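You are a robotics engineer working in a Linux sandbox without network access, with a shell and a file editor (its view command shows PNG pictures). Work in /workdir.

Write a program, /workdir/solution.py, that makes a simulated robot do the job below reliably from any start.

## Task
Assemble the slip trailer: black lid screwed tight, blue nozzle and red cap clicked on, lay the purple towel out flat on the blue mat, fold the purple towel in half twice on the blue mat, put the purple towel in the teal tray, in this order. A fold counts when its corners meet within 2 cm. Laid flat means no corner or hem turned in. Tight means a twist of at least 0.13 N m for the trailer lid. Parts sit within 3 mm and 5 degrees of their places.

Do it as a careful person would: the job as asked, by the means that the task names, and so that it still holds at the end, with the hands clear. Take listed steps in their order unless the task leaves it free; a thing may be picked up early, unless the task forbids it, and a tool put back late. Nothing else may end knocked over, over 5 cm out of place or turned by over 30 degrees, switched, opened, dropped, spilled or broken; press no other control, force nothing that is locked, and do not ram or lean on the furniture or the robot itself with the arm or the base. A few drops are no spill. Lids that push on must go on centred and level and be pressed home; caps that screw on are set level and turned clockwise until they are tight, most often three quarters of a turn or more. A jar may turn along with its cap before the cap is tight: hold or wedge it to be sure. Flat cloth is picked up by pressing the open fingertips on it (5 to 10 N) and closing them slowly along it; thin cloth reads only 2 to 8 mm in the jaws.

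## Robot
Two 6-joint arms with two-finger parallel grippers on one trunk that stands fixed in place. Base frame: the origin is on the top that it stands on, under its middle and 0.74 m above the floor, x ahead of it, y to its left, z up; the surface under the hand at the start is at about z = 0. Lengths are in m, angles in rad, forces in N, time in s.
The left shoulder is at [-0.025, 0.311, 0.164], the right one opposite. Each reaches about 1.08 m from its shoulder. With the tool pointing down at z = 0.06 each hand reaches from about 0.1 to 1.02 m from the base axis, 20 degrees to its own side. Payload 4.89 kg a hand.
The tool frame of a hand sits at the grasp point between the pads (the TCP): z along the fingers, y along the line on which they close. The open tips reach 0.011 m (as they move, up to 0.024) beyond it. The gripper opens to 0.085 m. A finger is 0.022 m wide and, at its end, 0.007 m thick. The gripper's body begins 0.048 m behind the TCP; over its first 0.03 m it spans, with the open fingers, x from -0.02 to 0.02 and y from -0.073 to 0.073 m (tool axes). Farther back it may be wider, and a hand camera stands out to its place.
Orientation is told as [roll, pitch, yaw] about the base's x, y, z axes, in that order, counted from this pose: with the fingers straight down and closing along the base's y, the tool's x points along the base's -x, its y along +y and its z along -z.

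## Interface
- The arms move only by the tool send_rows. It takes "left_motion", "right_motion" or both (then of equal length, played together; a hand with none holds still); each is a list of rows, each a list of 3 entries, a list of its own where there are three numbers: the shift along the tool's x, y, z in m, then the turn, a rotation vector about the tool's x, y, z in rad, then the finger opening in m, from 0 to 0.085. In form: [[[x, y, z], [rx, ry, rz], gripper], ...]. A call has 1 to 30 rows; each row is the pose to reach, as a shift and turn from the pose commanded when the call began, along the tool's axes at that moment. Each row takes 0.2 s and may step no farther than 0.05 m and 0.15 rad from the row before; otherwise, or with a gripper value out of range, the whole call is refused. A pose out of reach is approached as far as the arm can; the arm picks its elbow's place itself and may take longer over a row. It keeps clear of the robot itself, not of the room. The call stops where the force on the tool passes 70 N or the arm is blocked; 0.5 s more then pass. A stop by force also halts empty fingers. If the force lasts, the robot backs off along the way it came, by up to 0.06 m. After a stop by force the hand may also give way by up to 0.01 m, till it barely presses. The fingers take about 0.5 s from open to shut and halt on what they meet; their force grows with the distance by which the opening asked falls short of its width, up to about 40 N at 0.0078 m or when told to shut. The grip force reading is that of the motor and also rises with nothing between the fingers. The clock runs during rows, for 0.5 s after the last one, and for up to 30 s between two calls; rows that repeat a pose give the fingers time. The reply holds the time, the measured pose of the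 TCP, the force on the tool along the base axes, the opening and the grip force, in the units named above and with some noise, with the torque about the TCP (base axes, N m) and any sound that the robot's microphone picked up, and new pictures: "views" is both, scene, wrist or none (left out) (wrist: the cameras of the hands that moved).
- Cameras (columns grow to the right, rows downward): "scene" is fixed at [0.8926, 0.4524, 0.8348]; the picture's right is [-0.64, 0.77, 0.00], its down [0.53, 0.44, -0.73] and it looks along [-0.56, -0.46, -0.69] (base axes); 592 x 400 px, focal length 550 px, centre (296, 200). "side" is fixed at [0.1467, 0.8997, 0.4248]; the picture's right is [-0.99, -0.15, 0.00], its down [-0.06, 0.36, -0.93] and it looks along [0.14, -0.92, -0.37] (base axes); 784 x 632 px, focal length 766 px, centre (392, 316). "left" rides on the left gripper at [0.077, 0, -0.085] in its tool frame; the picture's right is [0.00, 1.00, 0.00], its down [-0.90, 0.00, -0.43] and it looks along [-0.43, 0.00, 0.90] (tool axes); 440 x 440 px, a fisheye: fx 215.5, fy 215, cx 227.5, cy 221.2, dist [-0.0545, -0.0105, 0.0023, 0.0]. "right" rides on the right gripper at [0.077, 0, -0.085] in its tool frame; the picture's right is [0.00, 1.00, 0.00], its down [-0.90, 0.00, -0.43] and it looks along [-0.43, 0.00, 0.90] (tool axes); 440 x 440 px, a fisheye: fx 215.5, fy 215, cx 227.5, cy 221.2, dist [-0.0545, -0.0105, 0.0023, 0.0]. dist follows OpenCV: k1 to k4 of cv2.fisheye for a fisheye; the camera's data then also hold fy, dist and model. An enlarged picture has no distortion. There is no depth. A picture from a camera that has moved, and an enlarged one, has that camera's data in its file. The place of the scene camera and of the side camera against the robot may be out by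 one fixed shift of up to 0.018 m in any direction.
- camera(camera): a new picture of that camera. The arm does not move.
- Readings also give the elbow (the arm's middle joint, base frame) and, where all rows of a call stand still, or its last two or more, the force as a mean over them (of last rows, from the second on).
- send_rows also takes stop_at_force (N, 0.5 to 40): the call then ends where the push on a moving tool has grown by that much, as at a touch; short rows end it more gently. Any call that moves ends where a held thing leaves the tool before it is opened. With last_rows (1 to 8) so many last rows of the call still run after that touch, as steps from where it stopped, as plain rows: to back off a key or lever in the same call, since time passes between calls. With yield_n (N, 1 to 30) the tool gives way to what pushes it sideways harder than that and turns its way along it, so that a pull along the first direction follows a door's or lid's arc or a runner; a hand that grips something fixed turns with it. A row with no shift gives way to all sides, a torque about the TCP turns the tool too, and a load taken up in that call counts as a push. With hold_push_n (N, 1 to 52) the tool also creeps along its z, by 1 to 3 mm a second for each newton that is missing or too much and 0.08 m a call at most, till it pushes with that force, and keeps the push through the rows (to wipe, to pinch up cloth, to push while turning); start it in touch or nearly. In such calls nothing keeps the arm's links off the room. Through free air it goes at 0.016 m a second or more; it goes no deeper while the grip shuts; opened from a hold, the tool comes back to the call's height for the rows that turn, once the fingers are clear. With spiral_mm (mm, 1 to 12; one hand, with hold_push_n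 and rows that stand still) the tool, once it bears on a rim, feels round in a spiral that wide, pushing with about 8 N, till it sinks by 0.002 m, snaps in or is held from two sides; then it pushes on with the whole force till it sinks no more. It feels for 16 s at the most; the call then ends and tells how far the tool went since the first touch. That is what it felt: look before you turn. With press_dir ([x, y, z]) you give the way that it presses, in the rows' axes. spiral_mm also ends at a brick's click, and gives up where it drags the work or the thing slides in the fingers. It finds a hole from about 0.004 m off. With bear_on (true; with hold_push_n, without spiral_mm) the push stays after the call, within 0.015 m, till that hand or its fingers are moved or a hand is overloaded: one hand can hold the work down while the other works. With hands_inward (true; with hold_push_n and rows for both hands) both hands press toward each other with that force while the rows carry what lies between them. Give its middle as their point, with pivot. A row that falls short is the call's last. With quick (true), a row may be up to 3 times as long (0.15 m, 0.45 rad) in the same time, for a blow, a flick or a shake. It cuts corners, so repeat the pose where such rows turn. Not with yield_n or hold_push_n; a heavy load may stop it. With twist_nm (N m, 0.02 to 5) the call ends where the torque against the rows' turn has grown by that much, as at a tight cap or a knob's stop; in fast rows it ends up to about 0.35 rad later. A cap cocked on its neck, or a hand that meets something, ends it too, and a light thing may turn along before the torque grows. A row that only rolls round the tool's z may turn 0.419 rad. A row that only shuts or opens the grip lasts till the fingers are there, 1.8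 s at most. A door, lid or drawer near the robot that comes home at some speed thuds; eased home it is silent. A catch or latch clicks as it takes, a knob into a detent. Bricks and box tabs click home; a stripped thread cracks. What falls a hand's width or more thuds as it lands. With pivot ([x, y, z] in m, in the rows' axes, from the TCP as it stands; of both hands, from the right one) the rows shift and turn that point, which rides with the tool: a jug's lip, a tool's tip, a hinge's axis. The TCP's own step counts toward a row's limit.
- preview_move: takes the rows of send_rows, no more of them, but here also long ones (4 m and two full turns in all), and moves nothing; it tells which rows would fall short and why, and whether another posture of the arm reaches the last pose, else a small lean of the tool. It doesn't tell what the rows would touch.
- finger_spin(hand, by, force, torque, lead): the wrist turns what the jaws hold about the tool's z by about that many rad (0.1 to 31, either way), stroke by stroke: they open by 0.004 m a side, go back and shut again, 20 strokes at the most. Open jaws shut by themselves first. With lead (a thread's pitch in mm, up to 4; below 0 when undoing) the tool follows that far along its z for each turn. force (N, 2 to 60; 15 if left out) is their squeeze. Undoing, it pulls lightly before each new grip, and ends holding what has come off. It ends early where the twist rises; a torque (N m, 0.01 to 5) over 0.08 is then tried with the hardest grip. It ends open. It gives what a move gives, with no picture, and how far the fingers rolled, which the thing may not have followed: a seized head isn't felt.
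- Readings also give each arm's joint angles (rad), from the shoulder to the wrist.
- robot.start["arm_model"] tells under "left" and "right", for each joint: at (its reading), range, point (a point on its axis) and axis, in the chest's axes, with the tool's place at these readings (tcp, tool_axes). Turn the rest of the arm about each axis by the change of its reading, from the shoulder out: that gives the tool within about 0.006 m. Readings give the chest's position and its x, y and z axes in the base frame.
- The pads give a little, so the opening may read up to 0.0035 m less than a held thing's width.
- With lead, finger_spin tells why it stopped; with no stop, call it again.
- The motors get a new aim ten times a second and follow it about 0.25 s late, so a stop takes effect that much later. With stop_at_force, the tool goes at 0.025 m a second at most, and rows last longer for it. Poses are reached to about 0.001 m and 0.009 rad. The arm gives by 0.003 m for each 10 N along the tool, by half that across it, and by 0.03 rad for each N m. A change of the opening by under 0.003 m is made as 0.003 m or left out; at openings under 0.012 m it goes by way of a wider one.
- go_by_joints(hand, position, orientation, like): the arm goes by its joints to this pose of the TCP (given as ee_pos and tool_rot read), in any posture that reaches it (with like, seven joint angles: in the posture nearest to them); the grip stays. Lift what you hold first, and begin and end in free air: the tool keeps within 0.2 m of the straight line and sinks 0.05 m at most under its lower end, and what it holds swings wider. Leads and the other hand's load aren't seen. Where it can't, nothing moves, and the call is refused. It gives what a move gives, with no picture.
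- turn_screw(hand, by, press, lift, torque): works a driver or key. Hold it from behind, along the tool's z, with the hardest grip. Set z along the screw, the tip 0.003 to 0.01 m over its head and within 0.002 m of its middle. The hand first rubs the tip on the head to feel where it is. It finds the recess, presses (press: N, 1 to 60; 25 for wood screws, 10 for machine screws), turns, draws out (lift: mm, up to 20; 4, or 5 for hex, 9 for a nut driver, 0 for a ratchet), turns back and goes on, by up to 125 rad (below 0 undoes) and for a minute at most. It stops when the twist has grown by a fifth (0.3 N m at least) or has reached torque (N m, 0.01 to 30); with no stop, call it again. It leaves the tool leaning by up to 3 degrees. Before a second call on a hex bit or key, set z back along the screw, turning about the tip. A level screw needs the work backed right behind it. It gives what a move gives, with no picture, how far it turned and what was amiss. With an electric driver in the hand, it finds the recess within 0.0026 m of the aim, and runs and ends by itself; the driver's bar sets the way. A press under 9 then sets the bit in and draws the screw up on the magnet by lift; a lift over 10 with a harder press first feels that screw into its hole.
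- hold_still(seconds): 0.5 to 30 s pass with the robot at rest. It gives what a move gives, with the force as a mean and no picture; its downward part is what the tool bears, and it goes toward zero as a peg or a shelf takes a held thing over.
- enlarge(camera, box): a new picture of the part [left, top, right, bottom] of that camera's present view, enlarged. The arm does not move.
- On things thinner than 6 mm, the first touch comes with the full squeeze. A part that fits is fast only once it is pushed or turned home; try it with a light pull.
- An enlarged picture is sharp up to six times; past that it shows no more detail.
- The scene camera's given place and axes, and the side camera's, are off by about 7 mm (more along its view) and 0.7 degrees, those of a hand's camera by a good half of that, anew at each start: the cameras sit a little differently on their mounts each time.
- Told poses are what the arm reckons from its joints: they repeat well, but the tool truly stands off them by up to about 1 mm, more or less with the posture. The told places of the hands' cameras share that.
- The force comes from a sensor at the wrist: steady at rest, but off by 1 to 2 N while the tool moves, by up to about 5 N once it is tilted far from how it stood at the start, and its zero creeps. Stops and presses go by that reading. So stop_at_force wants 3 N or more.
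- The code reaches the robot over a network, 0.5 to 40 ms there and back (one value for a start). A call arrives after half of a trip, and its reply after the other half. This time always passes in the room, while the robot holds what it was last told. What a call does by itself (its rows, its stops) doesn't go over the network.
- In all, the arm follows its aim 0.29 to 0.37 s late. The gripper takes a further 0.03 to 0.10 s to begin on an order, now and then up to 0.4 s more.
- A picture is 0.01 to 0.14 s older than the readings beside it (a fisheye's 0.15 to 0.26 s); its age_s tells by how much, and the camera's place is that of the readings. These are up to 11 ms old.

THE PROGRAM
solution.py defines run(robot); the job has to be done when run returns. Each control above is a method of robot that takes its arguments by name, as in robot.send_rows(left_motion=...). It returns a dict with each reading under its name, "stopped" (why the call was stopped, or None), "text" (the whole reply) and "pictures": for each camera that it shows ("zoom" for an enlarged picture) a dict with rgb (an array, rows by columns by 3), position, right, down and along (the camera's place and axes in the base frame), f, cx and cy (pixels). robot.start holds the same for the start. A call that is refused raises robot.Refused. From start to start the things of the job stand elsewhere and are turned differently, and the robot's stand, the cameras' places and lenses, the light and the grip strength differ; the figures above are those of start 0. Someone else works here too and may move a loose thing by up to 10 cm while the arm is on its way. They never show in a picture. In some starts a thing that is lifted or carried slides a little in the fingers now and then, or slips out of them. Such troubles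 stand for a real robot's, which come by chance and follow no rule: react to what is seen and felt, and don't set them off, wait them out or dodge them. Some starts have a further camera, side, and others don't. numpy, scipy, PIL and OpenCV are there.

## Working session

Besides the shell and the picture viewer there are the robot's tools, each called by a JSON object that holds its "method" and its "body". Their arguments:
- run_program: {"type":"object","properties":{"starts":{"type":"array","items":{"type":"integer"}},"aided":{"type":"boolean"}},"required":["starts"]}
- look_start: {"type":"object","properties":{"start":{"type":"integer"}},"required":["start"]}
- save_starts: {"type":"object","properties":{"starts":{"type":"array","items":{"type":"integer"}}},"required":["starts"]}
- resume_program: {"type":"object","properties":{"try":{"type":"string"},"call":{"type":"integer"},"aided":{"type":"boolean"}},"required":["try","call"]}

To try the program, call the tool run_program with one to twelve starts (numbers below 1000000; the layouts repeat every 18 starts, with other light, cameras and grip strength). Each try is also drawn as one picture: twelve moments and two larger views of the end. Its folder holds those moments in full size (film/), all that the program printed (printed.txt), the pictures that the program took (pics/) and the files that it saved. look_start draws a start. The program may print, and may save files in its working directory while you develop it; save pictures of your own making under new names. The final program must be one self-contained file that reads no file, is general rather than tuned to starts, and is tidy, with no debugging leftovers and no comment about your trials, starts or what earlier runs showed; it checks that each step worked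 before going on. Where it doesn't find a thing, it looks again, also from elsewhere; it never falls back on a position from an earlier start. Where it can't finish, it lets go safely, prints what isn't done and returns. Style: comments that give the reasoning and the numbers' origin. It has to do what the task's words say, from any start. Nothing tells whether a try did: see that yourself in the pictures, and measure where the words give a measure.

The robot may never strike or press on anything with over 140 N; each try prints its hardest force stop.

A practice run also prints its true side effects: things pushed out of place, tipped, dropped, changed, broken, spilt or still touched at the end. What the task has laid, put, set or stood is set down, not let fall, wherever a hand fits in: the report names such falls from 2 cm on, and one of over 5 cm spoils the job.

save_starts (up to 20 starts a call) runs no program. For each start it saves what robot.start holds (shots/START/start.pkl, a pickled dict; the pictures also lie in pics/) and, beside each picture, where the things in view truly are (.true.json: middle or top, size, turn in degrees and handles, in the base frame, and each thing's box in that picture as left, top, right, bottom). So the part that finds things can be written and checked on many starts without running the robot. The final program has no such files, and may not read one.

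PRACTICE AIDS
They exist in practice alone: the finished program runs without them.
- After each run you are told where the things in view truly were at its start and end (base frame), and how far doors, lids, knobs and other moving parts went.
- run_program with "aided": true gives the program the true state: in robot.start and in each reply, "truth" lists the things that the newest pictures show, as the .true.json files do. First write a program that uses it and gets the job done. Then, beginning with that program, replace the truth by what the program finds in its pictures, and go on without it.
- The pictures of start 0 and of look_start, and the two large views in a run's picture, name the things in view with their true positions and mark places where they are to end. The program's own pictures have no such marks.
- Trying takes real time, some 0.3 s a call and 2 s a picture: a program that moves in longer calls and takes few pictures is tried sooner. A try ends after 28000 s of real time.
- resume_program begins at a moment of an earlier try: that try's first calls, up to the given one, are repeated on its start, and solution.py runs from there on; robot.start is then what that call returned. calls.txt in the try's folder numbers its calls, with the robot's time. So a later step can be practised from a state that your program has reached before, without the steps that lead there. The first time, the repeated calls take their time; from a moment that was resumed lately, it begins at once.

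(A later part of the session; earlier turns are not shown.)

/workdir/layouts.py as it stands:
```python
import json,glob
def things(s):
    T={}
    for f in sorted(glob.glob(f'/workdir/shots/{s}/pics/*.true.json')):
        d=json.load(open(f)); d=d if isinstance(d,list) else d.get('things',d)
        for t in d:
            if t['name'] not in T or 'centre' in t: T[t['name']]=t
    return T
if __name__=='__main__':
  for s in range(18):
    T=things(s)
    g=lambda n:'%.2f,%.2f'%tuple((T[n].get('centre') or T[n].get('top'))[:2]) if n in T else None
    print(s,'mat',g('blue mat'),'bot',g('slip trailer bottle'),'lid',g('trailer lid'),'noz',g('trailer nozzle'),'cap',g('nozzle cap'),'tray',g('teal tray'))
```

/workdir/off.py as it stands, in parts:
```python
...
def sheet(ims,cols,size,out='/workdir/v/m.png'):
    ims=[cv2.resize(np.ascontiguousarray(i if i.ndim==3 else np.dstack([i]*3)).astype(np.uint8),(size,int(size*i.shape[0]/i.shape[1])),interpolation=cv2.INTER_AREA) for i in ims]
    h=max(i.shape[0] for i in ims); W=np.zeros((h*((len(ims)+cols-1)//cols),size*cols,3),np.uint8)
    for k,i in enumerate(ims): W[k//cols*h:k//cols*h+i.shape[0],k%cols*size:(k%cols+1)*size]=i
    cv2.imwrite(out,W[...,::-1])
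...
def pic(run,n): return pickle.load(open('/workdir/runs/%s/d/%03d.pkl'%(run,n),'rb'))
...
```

```bash
cd /workdir; cut -c1-170 runs/093_start283/log.txt | sed -n 130,275p
```

```text
107 l t 219.8 [0.4444, 0.025, 0.3161] [0.002, 0.005, 0.002] F [-0.4, -0.1, -0.2] T [0.01, -0.04, 0.0] gap 0.0853 0.2 
109 camera {'camera': 'left'} flat
TIP (array([0.5911, 0.0579, 0.    ]), array([ 0.9773,  0.2117, -0.    ]), 0.04)
110 l t 222.7 [0.5731, 0.0537, 0.1999] [-0.005, -0.001, 0.211] F [0.1, 0.4, 0.3] T [-0.05, 0.0, -0.01] gap 0.0396 0.1 
111 l t 223.8 [0.571, 0.0537, 0.1428] [-0.005, -0.003, 0.211] F [0.6, 0.2, 0.8] T [-0.05, 0.08, 0.01] gap 0.0396 0.1 
112 l t 225.6 [0.571, 0.0537, 0.0626] [-0.005, -0.003, 0.211] F [-0.1, 0.6, 0.3] T [-0.08, -0.02, 0.0] gap 0.0396 0.1 
113 l t 227.9 [0.5715, 0.0528, 0.0379] [-0.008, -0.002, 0.211] F [-0.7, -1.0, 3.0] T [0.01, -0.07, -0.01] gap 0.04 0.6 {'stop_at_force': 3.0}
    >> ["stopped in row 9 (left hand): the force on the tool changed by as much as was asked; the commanded pose now lies on the row's line, as far along as the tool got"
114 l t 230.6 [0.5725, 0.0542, 0.0364] [-0.004, -0.007, 0.211] F [1.5, 2.1, 9.9] T [-0.02, 0.1, -0.05] gap 0.0112 26.4 {'hold_push_n': 10}
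PINCH [(0.0112, 26.4)]
TRIED left 0.02 0.04 0.0112 26.4
TOOK left 0.0112
115 l t 235.4 [0.3402, 0.0544, 0.5169] [0.002, 0.004, 0.002] F [0.2, 0.5, -0.5] T [-0.09, 0.01, -0.03] gap 0.0099 22.1 
116 l t 239.7 [0.3992, -0.1251, 0.5196] [0.0, 0.0, 1.566] F [0.4, 1.1, 0.2] T [-0.14, 0.05, -0.01] gap 0.0108 24.3 
117 l t 241.5 [0.3989, -0.1251, 0.4699] [-0.002, 0.0, 1.566] F [-0.9, 0.3, -0.6] T [-0.02, -0.14, 0.01] gap 0.0108 24.8 
118 l t 246.1 [0.3991, 0.2652, 0.1097] [-0.002, 0.002, 1.566] F [-0.4, -0.3, -0.1] T [0.05, -0.08, 0.01] gap 0.0108 24.1 
119 r t 250.4 [0.3998, -0.1345, 0.2495] [0.002, -0.002, -1.572] F [0.3, -0.4, 0.6] T [0.04, 0.06, 0.0] gap 0.0405 0.0 
121 camera {'camera': 'right'} flat
TRAIL (array([ 0.4545, -0.0061,  0.    ]), array([ 0.6216, -0.7833, -0.    ])) 0.2895709328755335
122 l t 253.3 [0.3994, 0.295, 0.0406] [-0.002, 0.002, 1.566] F [0.3, -0.5, 0.8] T [0.05, 0.02, -0.02] gap 0.0108 24.9 
123 l t 254.5 [0.3993, 0.295, 0.0405] [-0.002, 0.002, 1.566] F [0.2, -0.2, 0.6] T [0.02, 0.02, -0.01] gap 0.04 0.1 
124 l t 256.1 [0.3987, 0.2949, 0.1898] [-0.003, 0.002, 1.566] F [0.1, 0.3, 0.0] T [-0.03, 0.02, -0.01] gap 0.04 0.0 
125 l t 257.4 [0.3987, 0.295, 0.1908] [-0.002, 0.002, 1.566] F [0.1, 0.3, 0.3] T [-0.04, 0.01, -0.01] gap 0.0 21.8 
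126 r t 261.6 [0.4497, -0.4999, 0.3301] [0.002, 0.0, -0.002] F [0.3, 0.1, 0.3] T [0.0, 0.08, 0.0] gap 0.0853 0.1 
TIP (array([ 0.4545, -0.0061,  0.    ]), array([ 0.6216, -0.7833, -0.    ]))
127 l t 262.5 [0.3985, 0.2949, 0.1994] [-0.003, 0.002, 1.566] F [-0.5, 0.3, 0.2] T [-0.04, -0.08, -0.03] gap 0.0 21.0 
128 l t 268.5 [0.443, 0.0091, 0.1994] [0.002, 0.002, -0.906] F [-0.3, 0.4, 0.5] T [-0.06, -0.03, -0.01] gap 0.04 0.0 
129 l t 269.5 [0.4409, 0.0097, 0.143] [0.002, 0.002, -0.904] F [-0.6, 0.6, 0.7] T [-0.09, -0.09, 0.0] gap 0.04 0.0 
130 l t 271.4 [0.4428, 0.0089, 0.0629] [0.002, 0.002, -0.904] F [0.2, 0.3, 0.0] T [-0.06, 0.02, 0.0] gap 0.04 0.1 
131 l t 274.3 [0.4428, 0.0086, 0.0266] [0.002, 0.002, -0.904] F [0.1, 0.2, 2.1] T [-0.03, 0.05, 0.0] gap 0.04 0.4 {'stop_at_force': 3.0}
    >> ["stopped in row 12 (left hand): the force on the tool changed by as much as was asked; the commanded pose now lies on the row's line, as far along as the tool got
132 l t 281.5 [0.4434, 0.0083, 0.0273] [0.004, -0.002, -0.904] F [0.0, 0.0, 9.7] T [-0.02, 0.02, -0.02] gap 0.0071 10.0 {'hold_push_n': 10}
WEAK left 0.0071 10.0
133 l t 283.4 [0.4436, 0.0088, 0.0285] [0.004, 0.0, -0.904] F [-0.2, 0.7, 0.9] T [-0.05, -0.02, -0.02] gap 0.0056 20.5 
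PINCH [(0.0056, 20.5)]
TRIED left 0.02 0.04 0.0056 20.5
TOOK left 0.0056
134 l t 287.9 [0.3419, 0.0559, 0.5142] [-0.006, 0.005, -0.939] F [-0.2, 1.1, -0.6] T [-0.18, -0.03, 0.02] gap 0.0056 20.8 
135 l t 294.1 [0.3992, -0.1246, 0.5209] [-0.003, 0.002, 1.565] F [0.4, 0.9, -0.4] T [-0.12, 0.06, -0.09] gap 0.0048 19.3 
136 l t 295.9 [0.3992, -0.1246, 0.4697] [-0.003, 0.0, 1.572] F [0.0, 1.2, -0.3] T [-0.16, 0.0, -0.07] gap 0.0048 19.0 
137 l t 300.6 [0.3997, 0.2649, 0.1096] [-0.003, 0.002, 1.572] F [0.1, -0.3, 0.0] T [0.02, -0.01, -0.06] gap 0.0048 18.2 
138 r t 304.8 [0.4006, -0.1348, 0.2496] [-0.004, 0.0, -1.567] F [0.2, -0.4, 0.1] T [0.07, 0.02, 0.0] gap 0.0405 0.1 
140 camera {'camera': 'right'} flat
TRAIL (array([ 0.3911, -0.0335,  0.    ]), array([-0.0764, -0.9971, -0.    ])) 0.3102869178347939
141 l t 307.7 [0.3999, 0.2946, 0.0402] [-0.003, 0.002, 1.572] F [0.0, -0.4, 0.1] T [-0.01, -0.02, -0.06] gap 0.0048 18.3 
142 l t 309.0 [0.3998, 0.2946, 0.0401] [-0.003, 0.002, 1.572] F [0.0, 0.1, -0.2] T [-0.01, 0.0, -0.01] gap 0.04 0.1 
143 l t 310.6 [0.3993, 0.2946, 0.1897] [-0.005, 0.002, 1.572] F [-0.1, 0.1, -0.6] T [-0.01, -0.02, -0.01] gap 0.04 0.1 
144 l t 311.6 [0.3994, 0.2946, 0.1896] [-0.003, 0.002, 1.572] F [0.0, 0.3, -0.8] T [-0.05, 0.01, -0.01] gap 0.0 21.6 
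145 r t 315.9 [0.4477, -0.5, 0.3307] [0.002, -0.003, -0.002] F [-0.5, -0.5, 0.2] T [0.09, -0.03, -0.01] gap 0.0853 0.0 
TIP (array([ 0.3911, -0.0335,  0.    ]), array([-0.0764, -0.9971, -0.    ]))
146 l t 316.7 [0.3992, 0.2946, 0.2] [-0.005, 0.002, 1.572] F [0.7, 0.8, -0.3] T [-0.12, 0.11, -0.01] gap 0.0 21.7 
147 l t 321.0 [0.4265, 0.151, 0.1997] [-0.002, -0.002, -0.038] F [-0.1, 0.7, -0.4] T [-0.1, -0.03, -0.01] gap 0.04 0.0 
148 l t 325.2 [0.3911, -0.0134, 0.2005] [0.002, 0.0, -1.651] F [-0.1, 0.7, 0.4] T [-0.11, -0.01, -0.01] gap 0.04 0.2 
149 l t 326.2 [0.3929, -0.0135, 0.1425] [0.002, 0.0, -1.65] F [-0.3, 0.8, 0.7] T [-0.13, -0.04, -0.01] gap 0.04 0.0 
150 l t 328.1 [0.3921, -0.0133, 0.0625] [0.002, 0.0, -1.65] F [0.1, 0.6, 0.6] T [-0.08, 0.0, -0.02] gap 0.04 0.1 
151 l t 330.9 [0.3924, -0.0137, 0.0272] [0.004, 0.002, -1.65] F [0.5, 1.1, 2.4] T [-0.09, -0.03, -0.01] gap 0.04 1.1 {'stop_at_force': 3.0}
    >> ["stopped in row 12 (left hand): the force on the tool changed by as much as was asked; the commanded pose now lies on the row's line, as far along as the tool got
152 l t 338.8 [0.3933, -0.0144, 0.0276] [0.004, -0.002, -1.651] F [2.3, -1.3, 9.5] T [-0.01, -0.04, -0.03] gap 0.0048 4.9 {'hold_push_n': 10}
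WEAK left 0.0048 4.9
153 l t 345.4 [0.3935, -0.0144, 0.0291] [0.005, -0.001, -1.651] F [0.9, 0.5, 2.2] T [-0.07, 0.06, -0.02] gap 0.0043 5.0 
PINCH [(0.0043, 5.0)]
154 l t 346.7 [0.3935, -0.0144, 0.0291] [0.004, 0.0, -1.651] F [0.1, 0.4, 0.6] T [-0.06, 0.04, -0.01] gap 0.0405 0.1 
155 l t 348.3 [0.3925, -0.0135, 0.1737] [-0.002, 0.003, -1.651] F [-0.3, 0.5, 0.3] T [-0.07, -0.05, -0.01] gap 0.0405 0.0 
156 l t 349.7 [0.3926, -0.0135, 0.1736] [-0.002, 0.003, -1.651] F [-0.7, 0.7, 0.5] T [-0.1, -0.11, -0.01] gap 0.0 20.1 
MISSED left 0.02 0.04
157 l t 350.6 [0.3932, -0.0142, 0.1999] [-0.002, 0.003, -1.651] F [0.2, 0.0, -0.3] T [-0.01, 0.03, -0.01] gap 0.0 19.1 
158 l t 351.6 [0.3872, -0.0808, 0.2155] [-0.002, 0.007, -1.651] F [0.3, 0.5, -0.2] T [-0.08, 0.04, -0.01] gap 0.0853 0.2 
160 camera {'camera': 'left'} flat
RETIP [ 0.4073 -0.0266  0.    ] [ 0.0806 -0.9967 -0.    ]
161 l t 354.7 [0.3965, 0.0016, 0.2] [0.005, -0.006, -2.278] F [0.3, 0.3, 0.5] T [-0.04, 0.03, 0.0] gap 0.0396 0.1 
162 l t 355.7 [0.3961, 0.0004, 0.1417] [0.003, -0.006, -2.276] F [-0.6, 0.9, 0.2] T [-0.14, -0.09, 0.0] gap 0.0396 0.0 
163 l t 357.6 [0.3967, 0.0009, 0.063] [0.003, -0.006, -2.276] F [-0.1, 0.8, 0.8] T [-0.13, -0.04, 0.01] gap 0.0396 0.2 
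164 l t 360.4 [0.397, 0.0008, 0.0299] [0.002, -0.004, -2.276] F [0.3, 0.5, 2.6] T [-0.02, 0.06, -0.01] gap 0.04 0.4 {'stop_at_force': 3.0}
    >> ["stopped in row 11 (left hand): the force on the tool changed by as much as was asked; the commanded pose now lies on the row's line, as far along as the tool got
165 l t 367.6 [0.398, 0.0002, 0.0301] [0.01, 0.0, -2.276] F [1.0, -1.2, 9.7] T [-0.06, -0.1, -0.02] gap 0.0048 26.9 {'hold_push_n': 10}
PINCH [(0.0048, 26.9)]
TRIED left 0.028 0.04 0.0048 26.9
TOOK left 0.0048
166 l t 372.0 [0.3425, 0.055, 0.5164] [-0.007, -0.002, -2.253] F [0.2, 0.0, -0.7] T [0.0, 0.04, -0.05] gap 0.0043 27.0 
167 l t 376.9 [0.3756, -0.033, 0.5182] [-0.004, 0.003, -0.34] F [0.5, 0.6, 0.0] T [-0.11, 0.06, -0.11] gap 0.0043 26.9 
168 l t 381.7 [0.4, -0.1246, 0.5195] [0.003, -0.005, 1.567] F [-0.3, 0.4, -0.9] T [-0.05, -0.05, -0.12] gap 0.0041 26.5 
169 l t 383.5 [0.4002, -0.1246, 0.4698] [0.0, -0.002, 1.573] F [0.5, -0.2, -0.4] T [0.02, 0.07, -0.1] gap 0.0041 26.7 
170 l t 388.2 [0.4006, 0.2664, 0.1108] [0.0, -0.002, 1.573] F [-0.1, 0.5, 0.5] T [-0.09, -0.03, -0.1] gap 0.0041 27.0 
171 r t 392.4 [0.4005, -0.1346, 0.2491] [0.002, 0.002, -1.573] F [0.1, 0.0, 0.6] T [0.02, 0.04, 0.0] gap 0.04 0.1 
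173 camera {'camera': 'right'} flat
TRAIL (array([ 0.3958, -0.0243,  0.    ]), array([ 0.1347, -0.9909, -0.    ])) 0.30321137195744335
174 l t 395.3 [0.4015, 0.2959, 0.04] [0.0, 0.0, 1.573] F [0.1, -1.0, 1.3] T [0.0, 0.04, -0.11] gap 0.0041 27.5 
175 l t 396.7 [0.4015, 0.2959, 0.04] [0.0, 0.0, 1.573] F [0.2, -0.2, 0.1] T [0.0, 0.03, -0.01] gap 0.0405 0.1 
176 l t 398.4 [0.4007, 0.2959, 0.19] [-0.001, 0.0, 1.573] F [0.1, 0.5, -0.3] T [-0.08, 0.02, -0.02] gap 0.0405 0.1 
177 l t 399.4 [0.4008, 0.2959, 0.19] [-0.001, 0.0, 1.573] F [0.1, 0.2, -0.4] T [-0.03, 0.02, -0.02] gap 0.0 20.2 
178 r t 403.7 [0.4498, -0.5, 0.3315] [0.0, 0.002, -0.005] F [-0.1, 0.4, 0.5] T [-0.04, 0.02, -0.01] gap 0.0853 0.1 
TIP (array([ 0.3958, -0.0243,  0.    ]), array([ 0.1347, -0.9909, -0.    ]))
179 l t 404.5 [0.4007, 0.2958, 0.1997] [-0.001, 0.0, 1.573] F [0.9, 0.3, 0.0] T [-0.05, 0.13, -0.02] gap 0.0 20.9 
180 l t 408.5 [0.4249, 0.147, 0.1997] [0.005, 0.003, -0.005] F [0.3, 0.4, 0.9] T [-0.07, 0.06, -0.01] gap 0.04 0.1 
181 l t 412.4 [0.393, -0.004, 0.1995] [0.004, 0.004, -1.433] F [0.1, 1.0, 0.0] T [-0.15, 0.03, -0.02] gap 0.04 0.1 
182 l t 413.4 [0.3931, -0.0052, 0.1434] [0.004, 0.004, -1.433] F [0.0, 0.3, 0.3] T [-0.05, 0.01, 0.0] gap 0.04 0.1 
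183 l t 415.2 [0.393, -0.0049, 0.062] [0.004, 0.004, -1.433] F [0.1, 0.5, 0.6] T [-0.09, 0.01, -0.01] gap 0.04 0.1 
184 l t 418.2 [0.3932, -0.0052, 0.0257] [0.005, 0.004, -1.433] F [0.2, 0.3, 1.4] T [-0.04, -0.02, -0.01] gap 0.04 0.3 {'stop_at_force': 3.0}
    >> ["stopped in row 12 (left hand): the force on the tool changed by as much as was asked; the commanded pose now lies on the row's line, as far along as the tool got
185 l t 425.4 [0.3947, -0.0054, 0.0265] [0.009, 0.003, -1.433] F [2.1, 1.7, 10.1] T [0.1, -0.08, -0.02] gap 0.0064 9.2 {'hold_push_n': 10}
WEAK left 0.0064 9.2
186 l t 432.1 [0.3947, -0.0055, 0.0277] [0.009, 0.005, -1.433] F [0.2, 0.4, 1.2] T [-0.09, 0.01, 0.0] gap 0.0064 8.2 
PINCH [(0.0064, 8.2)]
TRIED left 0.02 0.04 0.0064 8.2
TOOK left 0.0064
187 l t 436.6 [0.3413, 0.0595, 0.5145] [-0.005, -0.005, -1.4] F [1.0, 0.4, -0.2] T [-0.09, 0.13, -0.03] gap 0.0064 8.1 
188 l t 440.6 [0.3763, -0.0346, 0.5174] [-0.007, 0.003, 0.161] F [0.9, 0.0, -0.2] T [-0.02, 0.13, -0.1] gap 0.0036 26.8 
189 l t 444.7 [0.4, -0.1245, 0.5196] [0.002, -0.007, 1.568] F [0.7, 0.4, -0.3] T [-0.04, 0.12, -0.09] gap 0.0041 27.0 
190 l t 446.5 [0.4006, -0.1249, 0.4699] [0.002, -0.007, 1.569] F [0.0, 0.7, -0.1] T [-0.1, 0.0, -0.08] gap 0.0041 26.5 
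191 l t 451.1 [0.4007, 0.2637, 0.1086] [0.002, -0.007, 1.569] F [0.1, -0.4, -0.4] T [0.02, 0.01, -0.07] gap 0.0041 26.7 
192 r t 455.4 [0.4002, -0.1347, 0.2505] [0.0, 0.002, -1.571] F [-0.2, -0.3, 1.2] T [0.06, 0.0, 0.0] gap 0.04 0.0 
194 camera {'camera': 'right'} flat
TRAIL (array([ 0.3952, -0.0225,  0.    ]), array([-0.257 , -0.9664, -0.    ])) 0.2984374506851682
195 l t 458.3 [0.4008, 0.2938, 0.0398] [0.002, -0.005, 1.571] F [0.2, 0.1, 0.9] T [-0.05, 0.02, -0.07] gap 0.0041 26.6 
196 l t 459.7 [0.4008, 0.2938, 0.0398] [0.002, -0.005, 1.571] F [0.0, 0.4, 0.7] T [-0.05, -0.01, 0.0] gap 0.0396 0.1 
197 l t 461.4 [0.4004, 0.2934, 0.1896] [0.0, -0.005, 1.571] F [-0.4, 0.0, -0.5] T [-0.01, -0.04, -0.02] gap 0.04 0.0 
198 l t 462.4 [0.4004, 0.2934, 0.1896] [0.0, -0.005, 1.571] F [0.5, 0.1, 0.0] T [-0.02, 0.06, -0.03] gap 0.0 21.6 
199 r t 466.7 [0.4495, -0.4999, 0.3301] [0.002, 0.002, 0.0] F [0.3, 0.1, 0.7] T [0.0, 0.06, 0.0] gap 0.0853 0.1 
TIP (array([ 0.3952, -0.0225,  0.    ]), array([-0.257 , -0.9664, -0.    ]))
200 l t 467.5 [0.4006, 0.2934, 0.2005] [0.0, -0.005, 1.571] F [0.7, 0.7, -0.2] T [-0.1, 0.1, -0.01] gap 0.0 21.8 
201 l t 472.0 [0.4279, 0.1551, 0.1999] [-0.002, 0.004, -0.134] F [0.3, 1.2, -0.2] T [-0.18, 0.04, -0.01] gap 0.04 0.1 
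202 l t 476.4 [0.4002, -0.0027, 0.2004] [0.0, 0.002, -1.829] F [0.3, 0.2, -0.4] T [-0.04, 0.03, -0.01] gap 0.04 0.1 
203 l t 477.4 [0.4, -0.0036, 0.142] [0.0, 0.002, -1.829] F [0.7, -0.1, 0.3] T [0.0, 0.1, -0.01] gap 0.04 0.1 
204 l t 479.3 [0.4008, -0.0029, 0.0628] [0.0, 0.002, -1.829] F [-0.2, -0.3, 0.9] T [0.02, -0.03, -0.01] gap 0.04 0.1 
205 l t 482.1 [0.401, -0.0033, 0.0278] [-0.002, 0.003, -1.829] F [0.3, -0.1, 2.8] T [0.05, 0.06, -0.01] gap 0.04 0.6 {'stop_at_force': 3.0}
    >> ["stopped in row 12 (left hand): the force on the tool changed by as much as was asked; the commanded pose now lies on the row's line, as far along as the tool got
206 l t 485.9 [0.4013, -0.0035, 0.0284] [0.005, 0.005, -1.829] F [0.0, -0.3, 10.4] T [0.06, 0.09, -0.05] gap 0.0084 25.6 {'hold_push_n': 10}
PINCH [(0.0084, 25.6)]
TRIED left 0.02 0.04 0.0084 25.6
TOOK left 0.0084
207 l t 490.4 [0.3407, 0.0564, 0.5165] [-0.001, -0.005, -1.805] F [0.2, 0.5, -1.4] T [-0.12, 0.01, -0.06] gap 0.0071 22.4 
208 l t 494.9 [0.3749, -0.032, 0.5187] [-0.002, 0.0, -0.115] F [0.6, -0.2, -0.8] T [-0.01, 0.07, -0.12] gap 0.0069 21.4 
209 l t 499.3 [0.3999, -0.1242, 0.5194] [0.001, -0.005, 1.569] F [0.5, 0.4, -0.8] T [-0.05, 0.08, -0.12] gap 0.0069 21.8 
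210 l t 501.1 [0.4003, -0.1242, 0.4697] [0.001, -0.005, 1.569] F [-0.2, 0.9, 0.2] T [-0.13, -0.02, -0.12] gap 0.0069 21.7 
211 l t 505.8 [0.3991, 0.2648, 0.1085] [0.003, -0.003, 1.569] F [0.2, 0.0, -0.3] T [-0.02, 0.02, -0.11] gap 0.0069 21.6 
212 r t 510.0 [0.4002, -0.1346, 0.2498] [0.002, 0.0, -1.571] F [0.0, -0.8, 0.9] T [0.12, 0.03, 0.01] gap 0.04 0.0 
214 camera {'camera': 'right'} flat
TRAIL (array([ 0.4062, -0.0282,  0.    ]), array([ 0.0355, -0.9994, -0.    ])) 0.30478097890256983
215 l t 512.9 [0.3989, 0.2949, 0.0409] [0.001, -0.003, 1.569] F [0.6, -0.1, 1.2] T [-0.02, 0.06, -0.11] gap 0.0069 22.0 
216 l t 514.1 [0.3989, 0.2948, 0.04] [0.001, -0.003, 1.571] F [0.0, -0.2, 0.9] T [0.02, 0.01, 0.01] gap 0.04 0.2 
217 l t 515.8 [0.3989, 0.2948, 0.1901] [0.0, -0.003, 1.571] F [0.4, 0.3, -0.2] T [-0.05, 0.06, -0.02] gap 0.04 0.1 
218 l t 516.8 [0.3989, 0.2947, 0.19] [0.001, -0.003, 1.571] F [0.6, 0.2, -0.5] T [-0.03, 0.09, -0.01] gap 0.0 21.6 
219 r t 521.0 [0.4494, -0.5002, 0.3304] [0.002, 0.002, 0.0] F [-0.1, 0.3, 0.5] T [-0.04, 0.0, 0.0] gap 0.0848 0.0 
TIP (array([ 0.4062, -0.0282,  0.    ]), array([ 0.0355, -0.9994, -0.    ]))
220 l t 521.9 [0.3988, 0.295, 0.2004] [0.0, -0.003, 1.571] F [0.6, 0.5, -0.6] T [-0.08, 0.08, -0.04] gap 0.0 21.8 
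221 l t 525.9 [0.4305, 0.1537, 0.2002] [0.002, 0.003, 0.014] F [0.5, 0.6, 0.5] T [-0.1, 0.09, -0.02] gap 0.04 0.1 
```

```bash
cd /workdir; grep -n -E "TRAIL|HEM|TRIED|TROUBLE|MISSED" runs/093_start280/log.txt | cut -c1-160; tail -30 runs/093_start280/log.txt | cut -c1-160; cat runs/093_start280/printed.txt; cat fin/dev.py
```

```text
38:TRIED left 0.02 0.04 0.0041 32.5
46:TRAIL (array([ 0.4388, -0.1665,  0.    ]), array([ 0.3995, -0.9167, -0.    ])) 0.43677291711883326
54:TRIED right 0.022 0.04 0.006 16.4
68:HEM True 0.38421125158424474
216:TROUBLE forced tray 
254:TRIED left 0.02 0.04 0.0043 8.3
259:TROUBLE a move ended early (stopped in row 14 (left hand): the held thing left the tool; the commanded pose is now the measured one) 
274:TRIED left 0.02 0.04 0.0079 32.2
282:TROUBLE the towel is not to be seen 
215 l t 440.7 [0.3981, -0.1251, 0.5197] [0.004, -0.003, 1.534] F [-0.4, 1.3, 1.2] T [-0.22, -0.07, 0.01] gap 0.0401 0.0 
216 l t 446.8 [0.3805, 0.5503, 0.3503] [0.0, -0.002, -0.002] F [0.0, -0.4, 1.1] T [0.05, 0.0, 0.02] gap 0.0852 0.0 
217 r t 448.0 [0.451, -0.4995, 0.3316] [0.004, -0.002, -0.004] F [0.2, 0.5, -0.5] T [-0.08, 0.06, 0.01] gap 0.0403 0.2 
CYCLE 2 {}
218 l t 452.7 [0.4466, 0.0203, 0.3146] [0.002, -0.002, 0.0] F [0.0, 1.3, 0.5] T [-0.21, 0.0, -0.01] gap 0.0852 0.1 
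220 camera {'camera': 'left'} flat
TIP (array([ 0.4916, -0.0914,  0.    ]), array([ 0.9926,  0.1212, -0.    ]), 0.04)
221 l t 455.7 [0.4718, -0.0944, 0.1998] [-0.002, 0.003, 0.117] F [-0.6, 0.8, 0.6] T [-0.16, -0.08, 0.01] gap 0.0396 0.0 
222 l t 456.7 [0.472, -0.0934, 0.1429] [-0.004, 0.003, 0.117] F [0.1, 0.2, 0.7] T [-0.07, 0.01, 0.02] gap 0.0396 0.1 
223 l t 458.6 [0.4715, -0.0935, 0.0623] [-0.004, 0.003, 0.117] F [-0.2, 1.2, 1.2] T [-0.2, -0.02, 0.02] gap 0.0396 0.1 
224 l t 461.3 [0.4723, -0.0938, 0.0309] [-0.002, 0.003, 0.117] F [0.4, 0.2, 1.9] T [-0.03, 0.02, 0.0] gap 0.0396 0.0 {'stop_at_force': 3.0}
    >> ["stopped in row 11 (left hand): the force on the tool changed by as much as was asked; the commanded pose now lies on the row's line, as far along as th
225 l t 465.0 [0.4725, -0.094, 0.0301] [-0.004, 0.005, 0.119] F [1.3, 2.2, 10.7] T [-0.11, 0.16, 0.02] gap 0.0079 32.2 {'hold_push_n': 10}
PINCH [(0.0079, 32.2)]
TRIED left 0.02 0.04 0.0079 32.2
TOOK left 0.0079
226 l t 469.6 [0.3375, 0.0493, 0.5166] [0.002, 0.002, 0.18] F [-0.5, 1.3, -0.9] T [-0.22, -0.1, -0.05] gap 0.0072 29.4 
227 l t 473.5 [0.3997, -0.13, 0.5195] [-0.003, 0.0, 1.567] F [0.4, 0.8, 0.4] T [-0.12, 0.04, -0.11] gap 0.0067 27.2 
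228 l t 475.6 [0.4005, -0.1296, 0.4698] [-0.003, 0.0, 1.567] F [0.5, 0.1, 0.1] T [-0.03, 0.03, -0.08] gap 0.0067 26.7 
229 l t 480.3 [0.3993, 0.2615, 0.1108] [-0.002, 0.002, 1.569] F [0.3, 0.1, 1.3] T [-0.05, 0.02, -0.07] gap 0.0067 26.6 
230 r t 484.6 [0.4, -0.1394, 0.2497] [-0.002, -0.003, -1.574] F [0.1, -0.3, 0.1] T [0.03, 0.02, 0.03] gap 0.0403 0.3 
232 camera {'camera': 'right'} flat
TROUBLE the towel is not to be seen 
234 r t 487.7 [0.4, -0.1395, 0.2497] [-0.003, -0.004, -1.573] F [0.0, -0.1, -0.2] T [0.01, 0.0, 0.03] gap 0.0403 0.0 
235 r t 492.0 [0.4506, -0.5, 0.3291] [0.004, -0.005, 0.003] F [-0.1, 0.8, -0.2] T [-0.12, 0.0, 0.02] gap 0.0852 0.1 
236 l t 493.9 [0.3997, 0.2611, 0.0597] [-0.002, 0.002, 1.569] F [-0.2, 0.4, 1.3] T [-0.09, -0.06, -0.04] gap 0.0067 27.7 
237 l t 495.1 [0.3997, 0.2612, 0.0597] [-0.002, 0.002, 1.569] F [-0.2, 0.7, 1.1] T [-0.12, -0.07, 0.02] gap 0.0396 0.1 
238 l t 496.8 [0.3991, 0.2608, 0.2095] [-0.003, 0.002, 1.569] F [-0.3, 0.4, 0.8] T [-0.08, -0.06, 0.0] gap 0.0396 0.0 
239 l t 497.9 [0.3991, 0.2608, 0.2094] [-0.002, 0.002, 1.569] F [0.0, 0.3, 1.1] T [-0.08, -0.01, 0.0] gap 0.0 26.7 
240 l t 502.1 [0.3788, 0.5492, 0.351] [0.003, -0.007, 0.005] F [0.1, 0.5, 0.0] T [-0.09, -0.01, 0.01] gap 0.0852 0.2 
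Mishap: forced tray.
Mishap: a move ended early (stopped in row 14 (left hand): the held thing left the tool; the commanded pose is now the measured one).
Mishap: the towel is not to be seen.
Not done (the towel is not to be seen): lay the towel out, fold it twice and put it in the tray
# ---- development harness (not part of the final program) ----
import pickle, os, json, re, time, traceback
np.set_printoptions(precision=4, suppress=True, linewidth=200)
_LOG=None
def say(*a):
    global _LOG
    _LOG=_LOG or open('log.txt','w'); print(*a,file=_LOG,flush=True)
class Spy:
    def __init__(s,r): s.r=r; s.start=dict(r.start); s.start['pictures']={h:dict(rgb=np.zeros((440,440,3)),f=215.5,fy=215,cx=227.5,cy=221.2,dist=[-0.0545,-0.0105,0.0023,0],model='fisheye') for h in HANDS}|(r.start.get('pictures') or {}); s.Refused=r.Refused; s.n=0; s.truth={t['name']:t for t in r.start.get('truth',[])}; s.tag=''; s.last=r.start; s.keep=True
    def __getattr__(s,name):
        def f(**kw):
            s.n+=1
            try: o=getattr(s.r,name)(**kw)
            except s.Refused as e: say(s.n,name,'REFUSED',e); raise
            for t in o.get('truth',[]) or []: s.truth[t['name']]=t
            opts={k:(v if not k.endswith('_motion') else len(v)) for k,v in kw.items()}
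            if name in('camera','enlarge'):
                pic=next(iter(o['pictures'].values())); say(s.n,name,opts,s.tag)
                if s.keep: os.makedirs('d',exist_ok=True); pickle.dump(dict(pic=pic,cam=kw['camera'],tag=s.tag,truth=dict(s.truth),seen=[t['name'] for t in o.get('truth',[]) or []],last={k:v for k,v in s.last.items() if k not in('pictures','text','arm_model')}),open('d/%03d.pkl'%s.n,'wb'))
            elif name=='preview_move': say(s.n,'preview',o['text'][:200].replace('\n',' '))
            else:
                s.last=o
                for h in [h for h in HANDS if h+'_motion' in kw] or ([kw['hand']] if 'hand' in kw else []):
                    say(s.n,h[0],'t',o['time'],o[h+'_ee_pos'],o[h+'_tool_rot'],'F',o[h+'_contact_force'],'T',o[h+'_torque'],'gap',o[h+'_finger_gap'],o[h+'_finger_force'],{k:v for k,v in opts.items() if not k.endswith('_motion')} or '')
                x=[l[:260] for l in o['text'].split('\n') if not re.match(r'(left_|right_|chest|time|left joints|right joints|stops so far)',l)]
                if x: say('    >>',x)
            return o
        return f
def claim():
    Q=json.load(open('/workdir/exp/queue.json'))
    for k,v in enumerate(Q):
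        try: os.mkdir('/workdir/exp/claimed/%d'%k)
        except OSError: continue
        return v
    return Q[-1]
def restore(T,run):
    l=[l for l in open('/workdir/runs/%s/log.txt'%run) if l.startswith('SURVEY')][0].replace('np.float64','')
    T.mat,T.tray=[Rectangle(*[float(x) for x in re.findall(r'=\(?(-?[\d.e-]+)',m)]) for m in re.findall(r'Rectangle\((.*?width=\(?[\d.]+)',l)]
    for h in HANDS: T.eyes.mount[h]=np.array([float(x) for x in re.search(r"'%s': array\(\[([^\]]*)\]"%h,l).group(1).split(',')])
    T.trailer_top=0.124
def rel(r,tag):
    t=r.truth['purple towel']; C=np.array(t['own_corners'])
    say('TRUTH',tag,C.tolist(),t['lies_open'],t['top_z']); return C,t
def show(o): say('OUTLINE',o.corners.round(4).tolist(),o.sides,o.blunt,round(o.area,4))
def stack(r,tag,yaw=0.0):
    C,t=rel(r,tag); D=C[:,None]-C[None]; R=turn(-yaw*UP)
    print(tag,r.n,' '.join(n+str(np.round(1e3*R@(C[i]-C[3])).astype(int).tolist()).replace(' ','') for n,i in (('B',2),('C',1),('D',0))),'xy %.1f'%(1e3*norm(D[...,:2]).max()),'top',t['top_z'])
def side_view(W,point,radius=0.09,frm=Y,dist=0.16,hand=LEFT,lean=0.75):
    """hand camera low, looking at point from direction frm"""
    a=W.arms; R=leaning(frm,lean)@down(heading(-frm))
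    R=leaning(frm,lean)@down(heading(-frm)); p=Pose(flat(point)+dist*frm+0.05*UP-R@CAMERA_PLACE,R)
    p=at_least(p,0.05); a.travel(hand,p,OPEN,0.15); return W.eyes.close(hand,point,radius)

HOOK=lambda tag,*a: None
```

```bash
cd /workdir; cat > v/t.py <<'E'
from off import *
import re
r='093_start283'
L=open('/workdir/runs/%s/log.txt'%r).read().split('\n')
ns=[]
for i,l in enumerate(L):
    if l.startswith(('TRAIL','HEM')): ns.append(int(L[i-1].split()[0]))
print(ns)
ims=[pic(r,109)['pic']['rgb']]+[pic(r,n)['pic']['rgb'] for n in ns[2:]]+[pic('093_start280',232)['pic']['rgb']]
sheet(ims,6,260)
for n in [109]+ns[2:]:
    t=pic(r,n)['truth'].get('purple towel'); print(n,np.round(t['own_corners'],3).tolist())
E
./py v/t.py
```

```text
[48, 64, 121, 140, 173, 194, 214, 249, 266, 298, 332, 359, 378, 395, 426, 447, 468, 483, 515, 547, 594]
109 [[0.301, 0.005, 0.003], [0.311, 0.023, 0.002], [0.574, 0.091, 0.005], [0.569, 0.01, 0.003]]
121 [[0.457, -0.009, 0.003], [0.437, 0.01, 0.003], [0.348, 0.223, 0.003], [0.363, 0.188, 0.003]]
140 [[0.4, 0.283, 0.097], [0.4, 0.257, 0.085], [0.395, 0.124, 0.003], [0.348, 0.14, 0.003]]
173 [[0.398, -0.024, 0.027], [0.401, -0.028, 0.01], [0.36, 0.201, 0.004], [0.442, 0.21, 0.003]]
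194 [[0.4, 0.271, 0.109], [0.401, 0.271, 0.09], [0.421, 0.143, 0.004], [0.346, 0.136, 0.003]]
214 [[0.397, -0.011, 0.01], [0.406, -0.031, 0.006], [0.372, 0.18, 0.003], [0.471, 0.198, 0.007]]
249 [[0.4, 0.258, 0.098], [0.449, 0.034, 0.004], [0.372, -0.167, 0.003], [0.285, 0.079, 0.01]]
266 [[0.33, 0.238, 0.025], [0.525, -0.048, 0.006], [0.329, -0.208, 0.025], [0.361, 0.041, 0.002]]
298 [[0.398, 0.038, 0.003], [0.388, 0.284, 0.07], [0.384, 0.2, 0.003], [0.414, -0.139, 0.022]]
332 [[0.358, 0.216, 0.003], [0.45, -0.139, 0.01], [0.391, 0.051, 0.003], [0.387, 0.275, 0.071]]
359 [[0.399, 0.183, 0.003], [0.491, -0.071, 0.003], [0.353, -0.015, 0.003], [0.388, 0.265, 0.075]]
378 [[0.36, -0.091, 0.006], [0.425, 0.255, 0.059], [0.379, 0.189, 0.005], [0.442, -0.145, 0.003]]
395 [[0.426, -0.12, 0.003], [0.363, 0.227, 0.009], [0.504, 0.135, 0.003], [0.32, -0.182, 0.004]]
426 [[0.375, -0.086, 0.006], [0.33, 0.105, 0.003], [0.387, 0.28, 0.074], [0.428, 0.034, 0.003]]
447 [[0.399, 0.286, 0.092], [0.384, 0.038, 0.003], [0.356, -0.143, 0.007], [0.309, 0.05, 0.005]]
468 [[0.444, -0.165, 0.003], [0.406, 0.19, 0.003], [0.398, 0.285, 0.097], [0.445, -0.083, 0.018]]
483 [[0.32, -0.215, 0.014], [0.535, 0.117, 0.003], [0.329, 0.265, 0.024], [0.522, -0.04, 0.013]]
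515 [[0.355, 0.027, 0.003], [0.394, 0.28, 0.069], [0.387, 0.167, 0.005], [0.489, -0.124, 0.014]]
547 [[0.432, 0.167, 0.003], [0.38, -0.148, 0.003], [0.385, 0.029, 0.003], [0.393, 0.279, 0.068]]
594 [[0.364, 0.043, 0.003], [0.389, 0.303, 0.077], [0.404, 0.159, 0.005], [0.437, -0.148, 0.003]]
```

View /workdir/v/m.png

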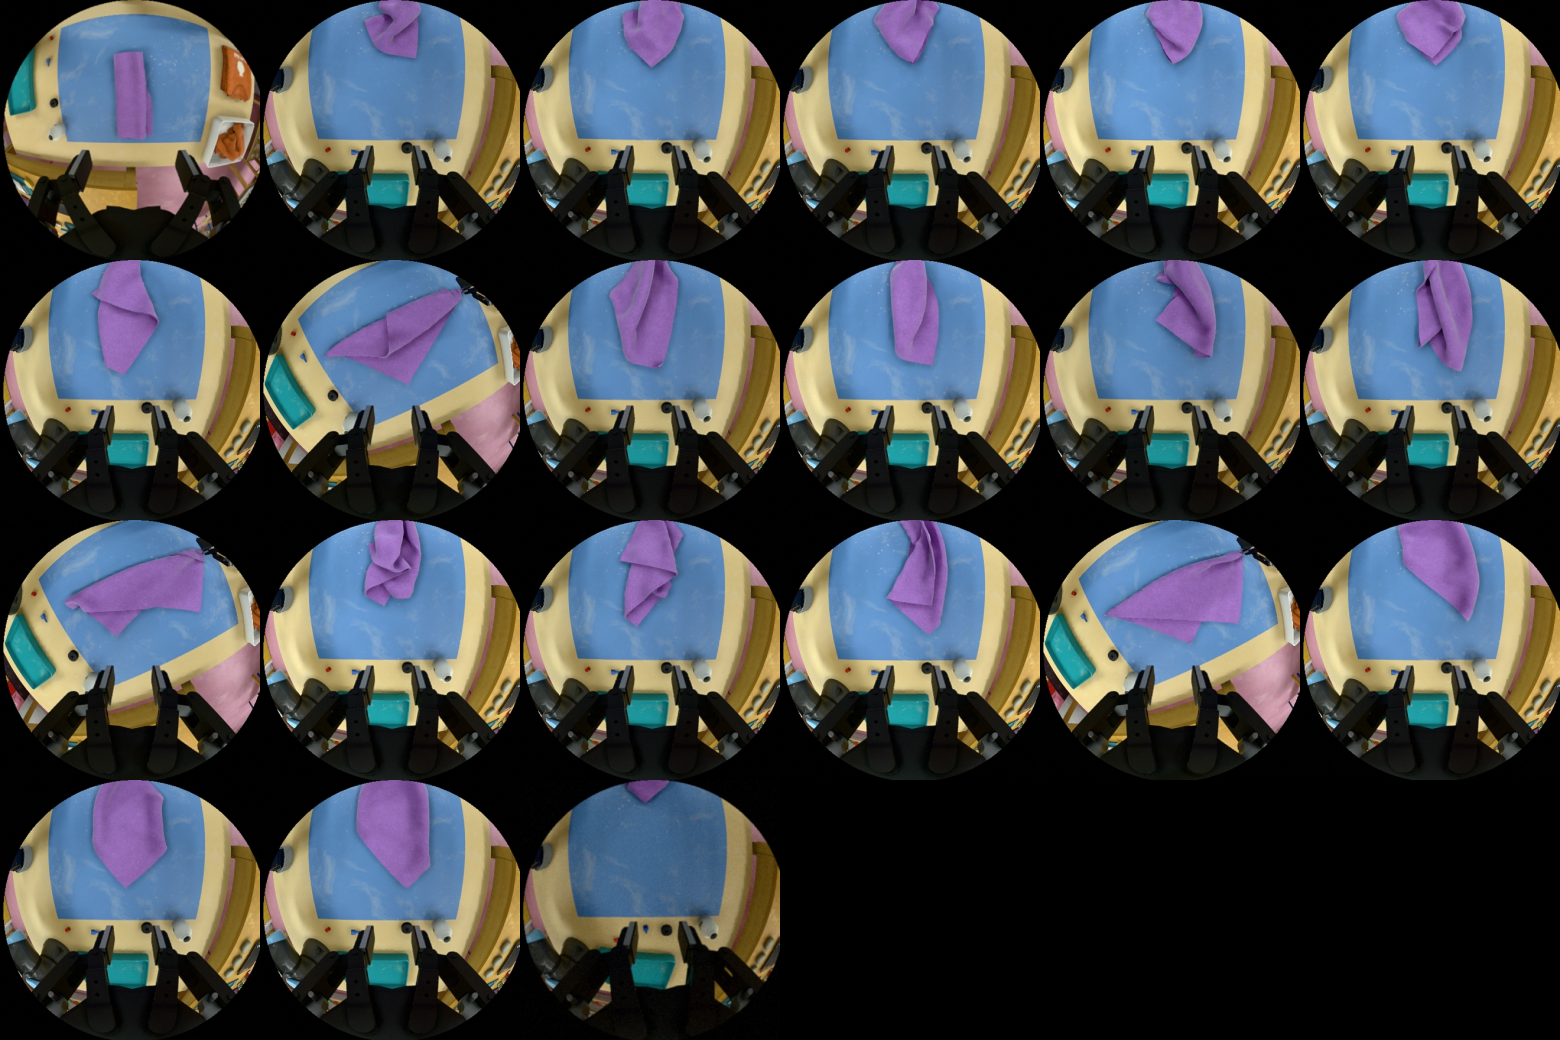

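```bash
cd /workdir; grep -n -E "STAGGER|TRAYCHK|SLIDE|TRUTH|CARRIED|TROUBLE|CYCLE" runs/093_start271/log.txt | cut -c1-220; cat runs/093_start271/res.txt | cut -c1-400; tail -12 runs/093_start271/log.txt | cut -c1-200; cat exp/full.py
```

```text
26:CYCLE 0 {}
113:TRUTH flat [[0.318, -0.075, 0.003], [0.312, 0.32, 0.014], [0.576, 0.326, 0.006], [0.588, -0.053, 0.007]] 0.98 0.014
151:TRUTH f1 [[0.193, 0.146, 0.003], [0.206, 0.134, 0.02], [0.477, 0.139, 0.013], [0.469, 0.145, 0.003]] 0.52 0.022
188:TRUTH f2 [[0.461, 0.147, 0.026], [0.479, 0.143, 0.013], [0.471, 0.143, 0.008], [0.463, 0.149, 0.003]] 0.28 0.034
189:TROUBLE forced f2 
194:CYCLE 1 {}
204:STAGGER 0.018000000000000002 0.206143958227975
276:TRUTH flat [[0.575, 0.333, 0.007], [0.571, -0.054, 0.005], [0.3, -0.064, 0.003], [0.306, 0.335, 0.003]] 0.99 0.011
312:TRUTH f1 [[0.49, 0.132, 0.008], [0.475, 0.144, 0.003], [0.197, 0.149, 0.003], [0.212, 0.147, 0.01]] 0.53 0.02
349:TRUTH f2 [[0.484, 0.137, 0.008], [0.469, 0.148, 0.003], [0.474, 0.144, 0.02], [0.476, 0.145, 0.013]] 0.27 0.041
354:STAGGER 0.009000000000000001 0.14582788944244385
371:CARRIED 0.0132
380:TRUTH tray [[0.493, -0.486, 0.012], [0.502, -0.465, 0.007], [0.5, -0.471, 0.022], [0.502, -0.473, 0.015]] 0.27 0.045
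381:TRAYCHK Rectangle(x=0.41983020305633545, y=-0.41477322578430176, yaw=0.25321405552452014, length=0.2904931902885437, width=0.2295394390821457) -0.008835380442948432 [-0.03   -0.0202  0.    ]
385:STAGGER 0.007500000000000001 0.18091624975204468
{"cycle": 0, "V": {}, "n0": 32, "t0": 51.5, "flat": {"C": [[0.318, -0.075, 0.003], [0.312, 0.32, 0.014], [0.576, 0.326, 0.006], [0.588, -0.053, 0.007]], "open": 0.98, "top": 0.014, "n": 105, "t": 175.5, "o": {"c": [[0.3124, -0.0718], [0.3008, 0.3178], [0.5726, 0.3302], [0.5767, -0.0535]], "sides": [0.3898, 0.2721, 0.3837, 0.265], "blunt": [0.0106, 0.0092, 0.0044, 0.0005], "area": 0.1038}}, "f1": {
{"cycle": 1, "V": {}, "n0": 161, "t0": 291.6, "st_flat": 18.0, "sts": [["flat", 18.0], ["f2", 9.0], ["tray", 7.5]], "flat": {"C": [[0.575, 0.333, 0.007], [0.571, -0.054, 0.005], [0.3, -0.064, 0.003], [0.306, 0.335, 0.003]], "open": 0.99, "top": 0.011, "n": 226, "t": 416.3, "o": {"c": [[0.291, -0.0605], [0.3016, 0.3295], [0.5701, 0.328], [0.5656, -0.0487]], "sides": [0.3901, 0.2685, 0.3767, 0.2749]
301 r t 569.9 [0.5052, -0.4034, 0.1706] [-0.403, -0.002, -1.318] F [-1.4, -1.6, -0.1] T [0.21, -0.17, -0.11] gap 0.0 29.1 
302 r t 570.7 [0.5051, -0.4035, 0.2] [-0.402, -0.002, -1.318] F [-0.9, -1.6, -0.1] T [0.22, -0.09, -0.11] gap 0.0 29.1 
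303 r t 574.6 [0.5565, -0.4001, 0.215] [-0.002, 0.0, 0.0] F [-0.7, -0.1, -0.3] T [-0.01, -0.09, -0.01] gap 0.0853 0.1 
305 camera {'camera': 'right'} tray
TRUTH tray [[0.493, -0.486, 0.012], [0.502, -0.465, 0.007], [0.5, -0.471, 0.022], [0.502, -0.473, 0.015]] 0.27 0.045
TRAYCHK Rectangle(x=0.41983020305633545, y=-0.41477322578430176, yaw=0.25321405552452014, length=0.2904931902885437, width=0.2295394390821457) -0.008835380442948432 [-0.03   -0.0202  0.    ]
306 r t 580.4 [0.4821, -0.3977, 0.2] [-0.005, -0.005, 1.845] F [0.1, 0.2, -0.1] T [-0.03, 0.03, -0.01] gap 0.0853 0.0 
307 r t 581.5 [0.4815, -0.3981, 0.1151] [-0.004, -0.007, 1.845] F [0.2, -0.3, 0.0] T [0.04, 0.06, -0.01] gap 0.0853 0.0 
309 enlarge {'camera': 'right', 'box': [160, 53, 289, 183]} tray
STAGGER 0.007500000000000001 0.18091624975204468
310 r t 583.5 [0.4811, -0.398, 0.1994] [-0.004, -0.005, 1.845] F [-0.6, 0.5, -0.9] T [-0.07, -0.07, -0.02] gap 0.0853 0.0 
311 r t 588.4 [0.4515, -0.4996, 0.3307] [0.0, 0.002, -0.004] F [-0.1, 0.5, -0.9] T [-0.09, 0.02, -0.03] gap 0.0853 0.0 
# the final run() under observation; plan: {"vary":{...},"towel":1 (skip the assembly)}
V={}
import random
_run=run
def ol(o): return dict(c=o.corners[:,:2].round(4).tolist(),sides=o.sides.round(4).tolist(),blunt=o.blunt.round(4).tolist(),area=round(o.area,4))
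def run(robot):
    r=Spy(robot); plan=claim(); rng=random.Random(os.getpid()*7919+time.time()); out=open('res.txt','w'); R={}; G=globals(); cyc=[0]
    def note(W,tag,o):
        if 'purple towel' in r.truth:
            C,t=rel(r,tag); R[tag]=dict(C=C.tolist(),open=t['lies_open'],top=t['top_z'],n=r.n,t=W.arms.reply['time'],o=ol(o))
        else: R[tag+'_o']=ol(o)
    def wrap(cls,name,f):
        old=getattr(cls,name); setattr(cls,name,lambda s,*a,**k:f(old,s,*a,**k))
    def checked(tag):
        def f(old,W,o):
            note(W,tag,o)
            if tag=='tray': R['yaw']=W.table.tray.yaw-math.pi/2
            if plan.get('fail')==tag and cyc[0]<=plan.get('nfail',1): raise Trouble('forced '+tag)
            res=old(W,o); r.tag=dict(f1='f2',f2='tray',tray='end')[tag]; return res
        return f
    wrap(Towel,'check_first_fold',checked('f1')); wrap(Towel,'check_second_fold',checked('f2'))
    def flat_(old,W): o=old(W); note(W,'flat',o); r.tag='f1'; return o
    wrap(Towel,'lay_out',flat_)
    def tk(old,W,hand,tip,*a):
        x=old(W,hand,tip,*a); say('TOOK',hand,W.arms.gap(hand)); return x
    wrap(Towel,'take_tip',tk)
    def stag(old,W,*a): s=old(W,*a); R['st_'+r.tag]=round(1e3*s[1],1); R.setdefault('sts',[]).append((r.tag,round(1e3*s[1],1))); return s
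    wrap(Towel,'stagger',stag)
    def away(old,W):
        WW.append(W); R.clear(); V.clear(); V.update({k:rng.choice(v) for k,v in plan.get('vary',{}).items()}); V.update(plan.get('set',{})); G.update({k:v for k,v in V.items() if k.isupper()}); R.update(cycle=cyc[0],V={k:V[k] for k in plan.get('vary',{})},n0=r.n,t0=W.arms.reply['time']); say('CYCLE',cyc[0],V); cyc[0]+=1; r.tag='flat'
        try:
            old(W)
            if cyc[0]<plan.get('n',1): raise Trouble('again')
        except Exception as t: R['err']='%s@%d %s'%(r.tag,r.n,t); raise
        finally: print(json.dumps(R),file=out,flush=True)
    wrap(Towel,'put_away',away)
    def add(old,A,shape):
        r.tag=shape.name
        if plan.get('towel'): A.table.trailer_top=0.124; return
        old(A,shape); say('ADDED',shape.name,r.n,A.arms.reply['time'])
    wrap(Assembly,'add',add)
    if plan.get('towel'): Assembly.make_room=lambda s:None
    WW=[]
    def sq(old,W,*a):
        old(W,*a)
        if plan.get('fail')=='tray' and cyc[0]<=1: raise Trouble('forced tray')
    wrap(Towel,'square_up',sq)
    def hook(tag,o=None):
        if tag=='in tray':
            W=WW[-1]; note(W,'tray',o); R['yaw']=W.table.tray.yaw-math.pi/2
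            if 'tray' in R: R.setdefault('trays',[]).append(R['tray'])
        if plan.get('fail')==tag and cyc[0]<=plan.get('nfail',1): raise Trouble('forced '+tag)
    G['HOOK']=hook
    sv=survey
    def surv(T): sv(T); say('SURVEY',T.mat,T.tray,{s.name:p.centre for s,p in T.parts.items()},T.eyes.mount)
    G['survey']=surv
    if plan.get('tries'):
        ps=persist; G['persist']=lambda a,b,n:ps(a,b,min(n,plan['tries']) if n==10 else n)
    _run(r)
```

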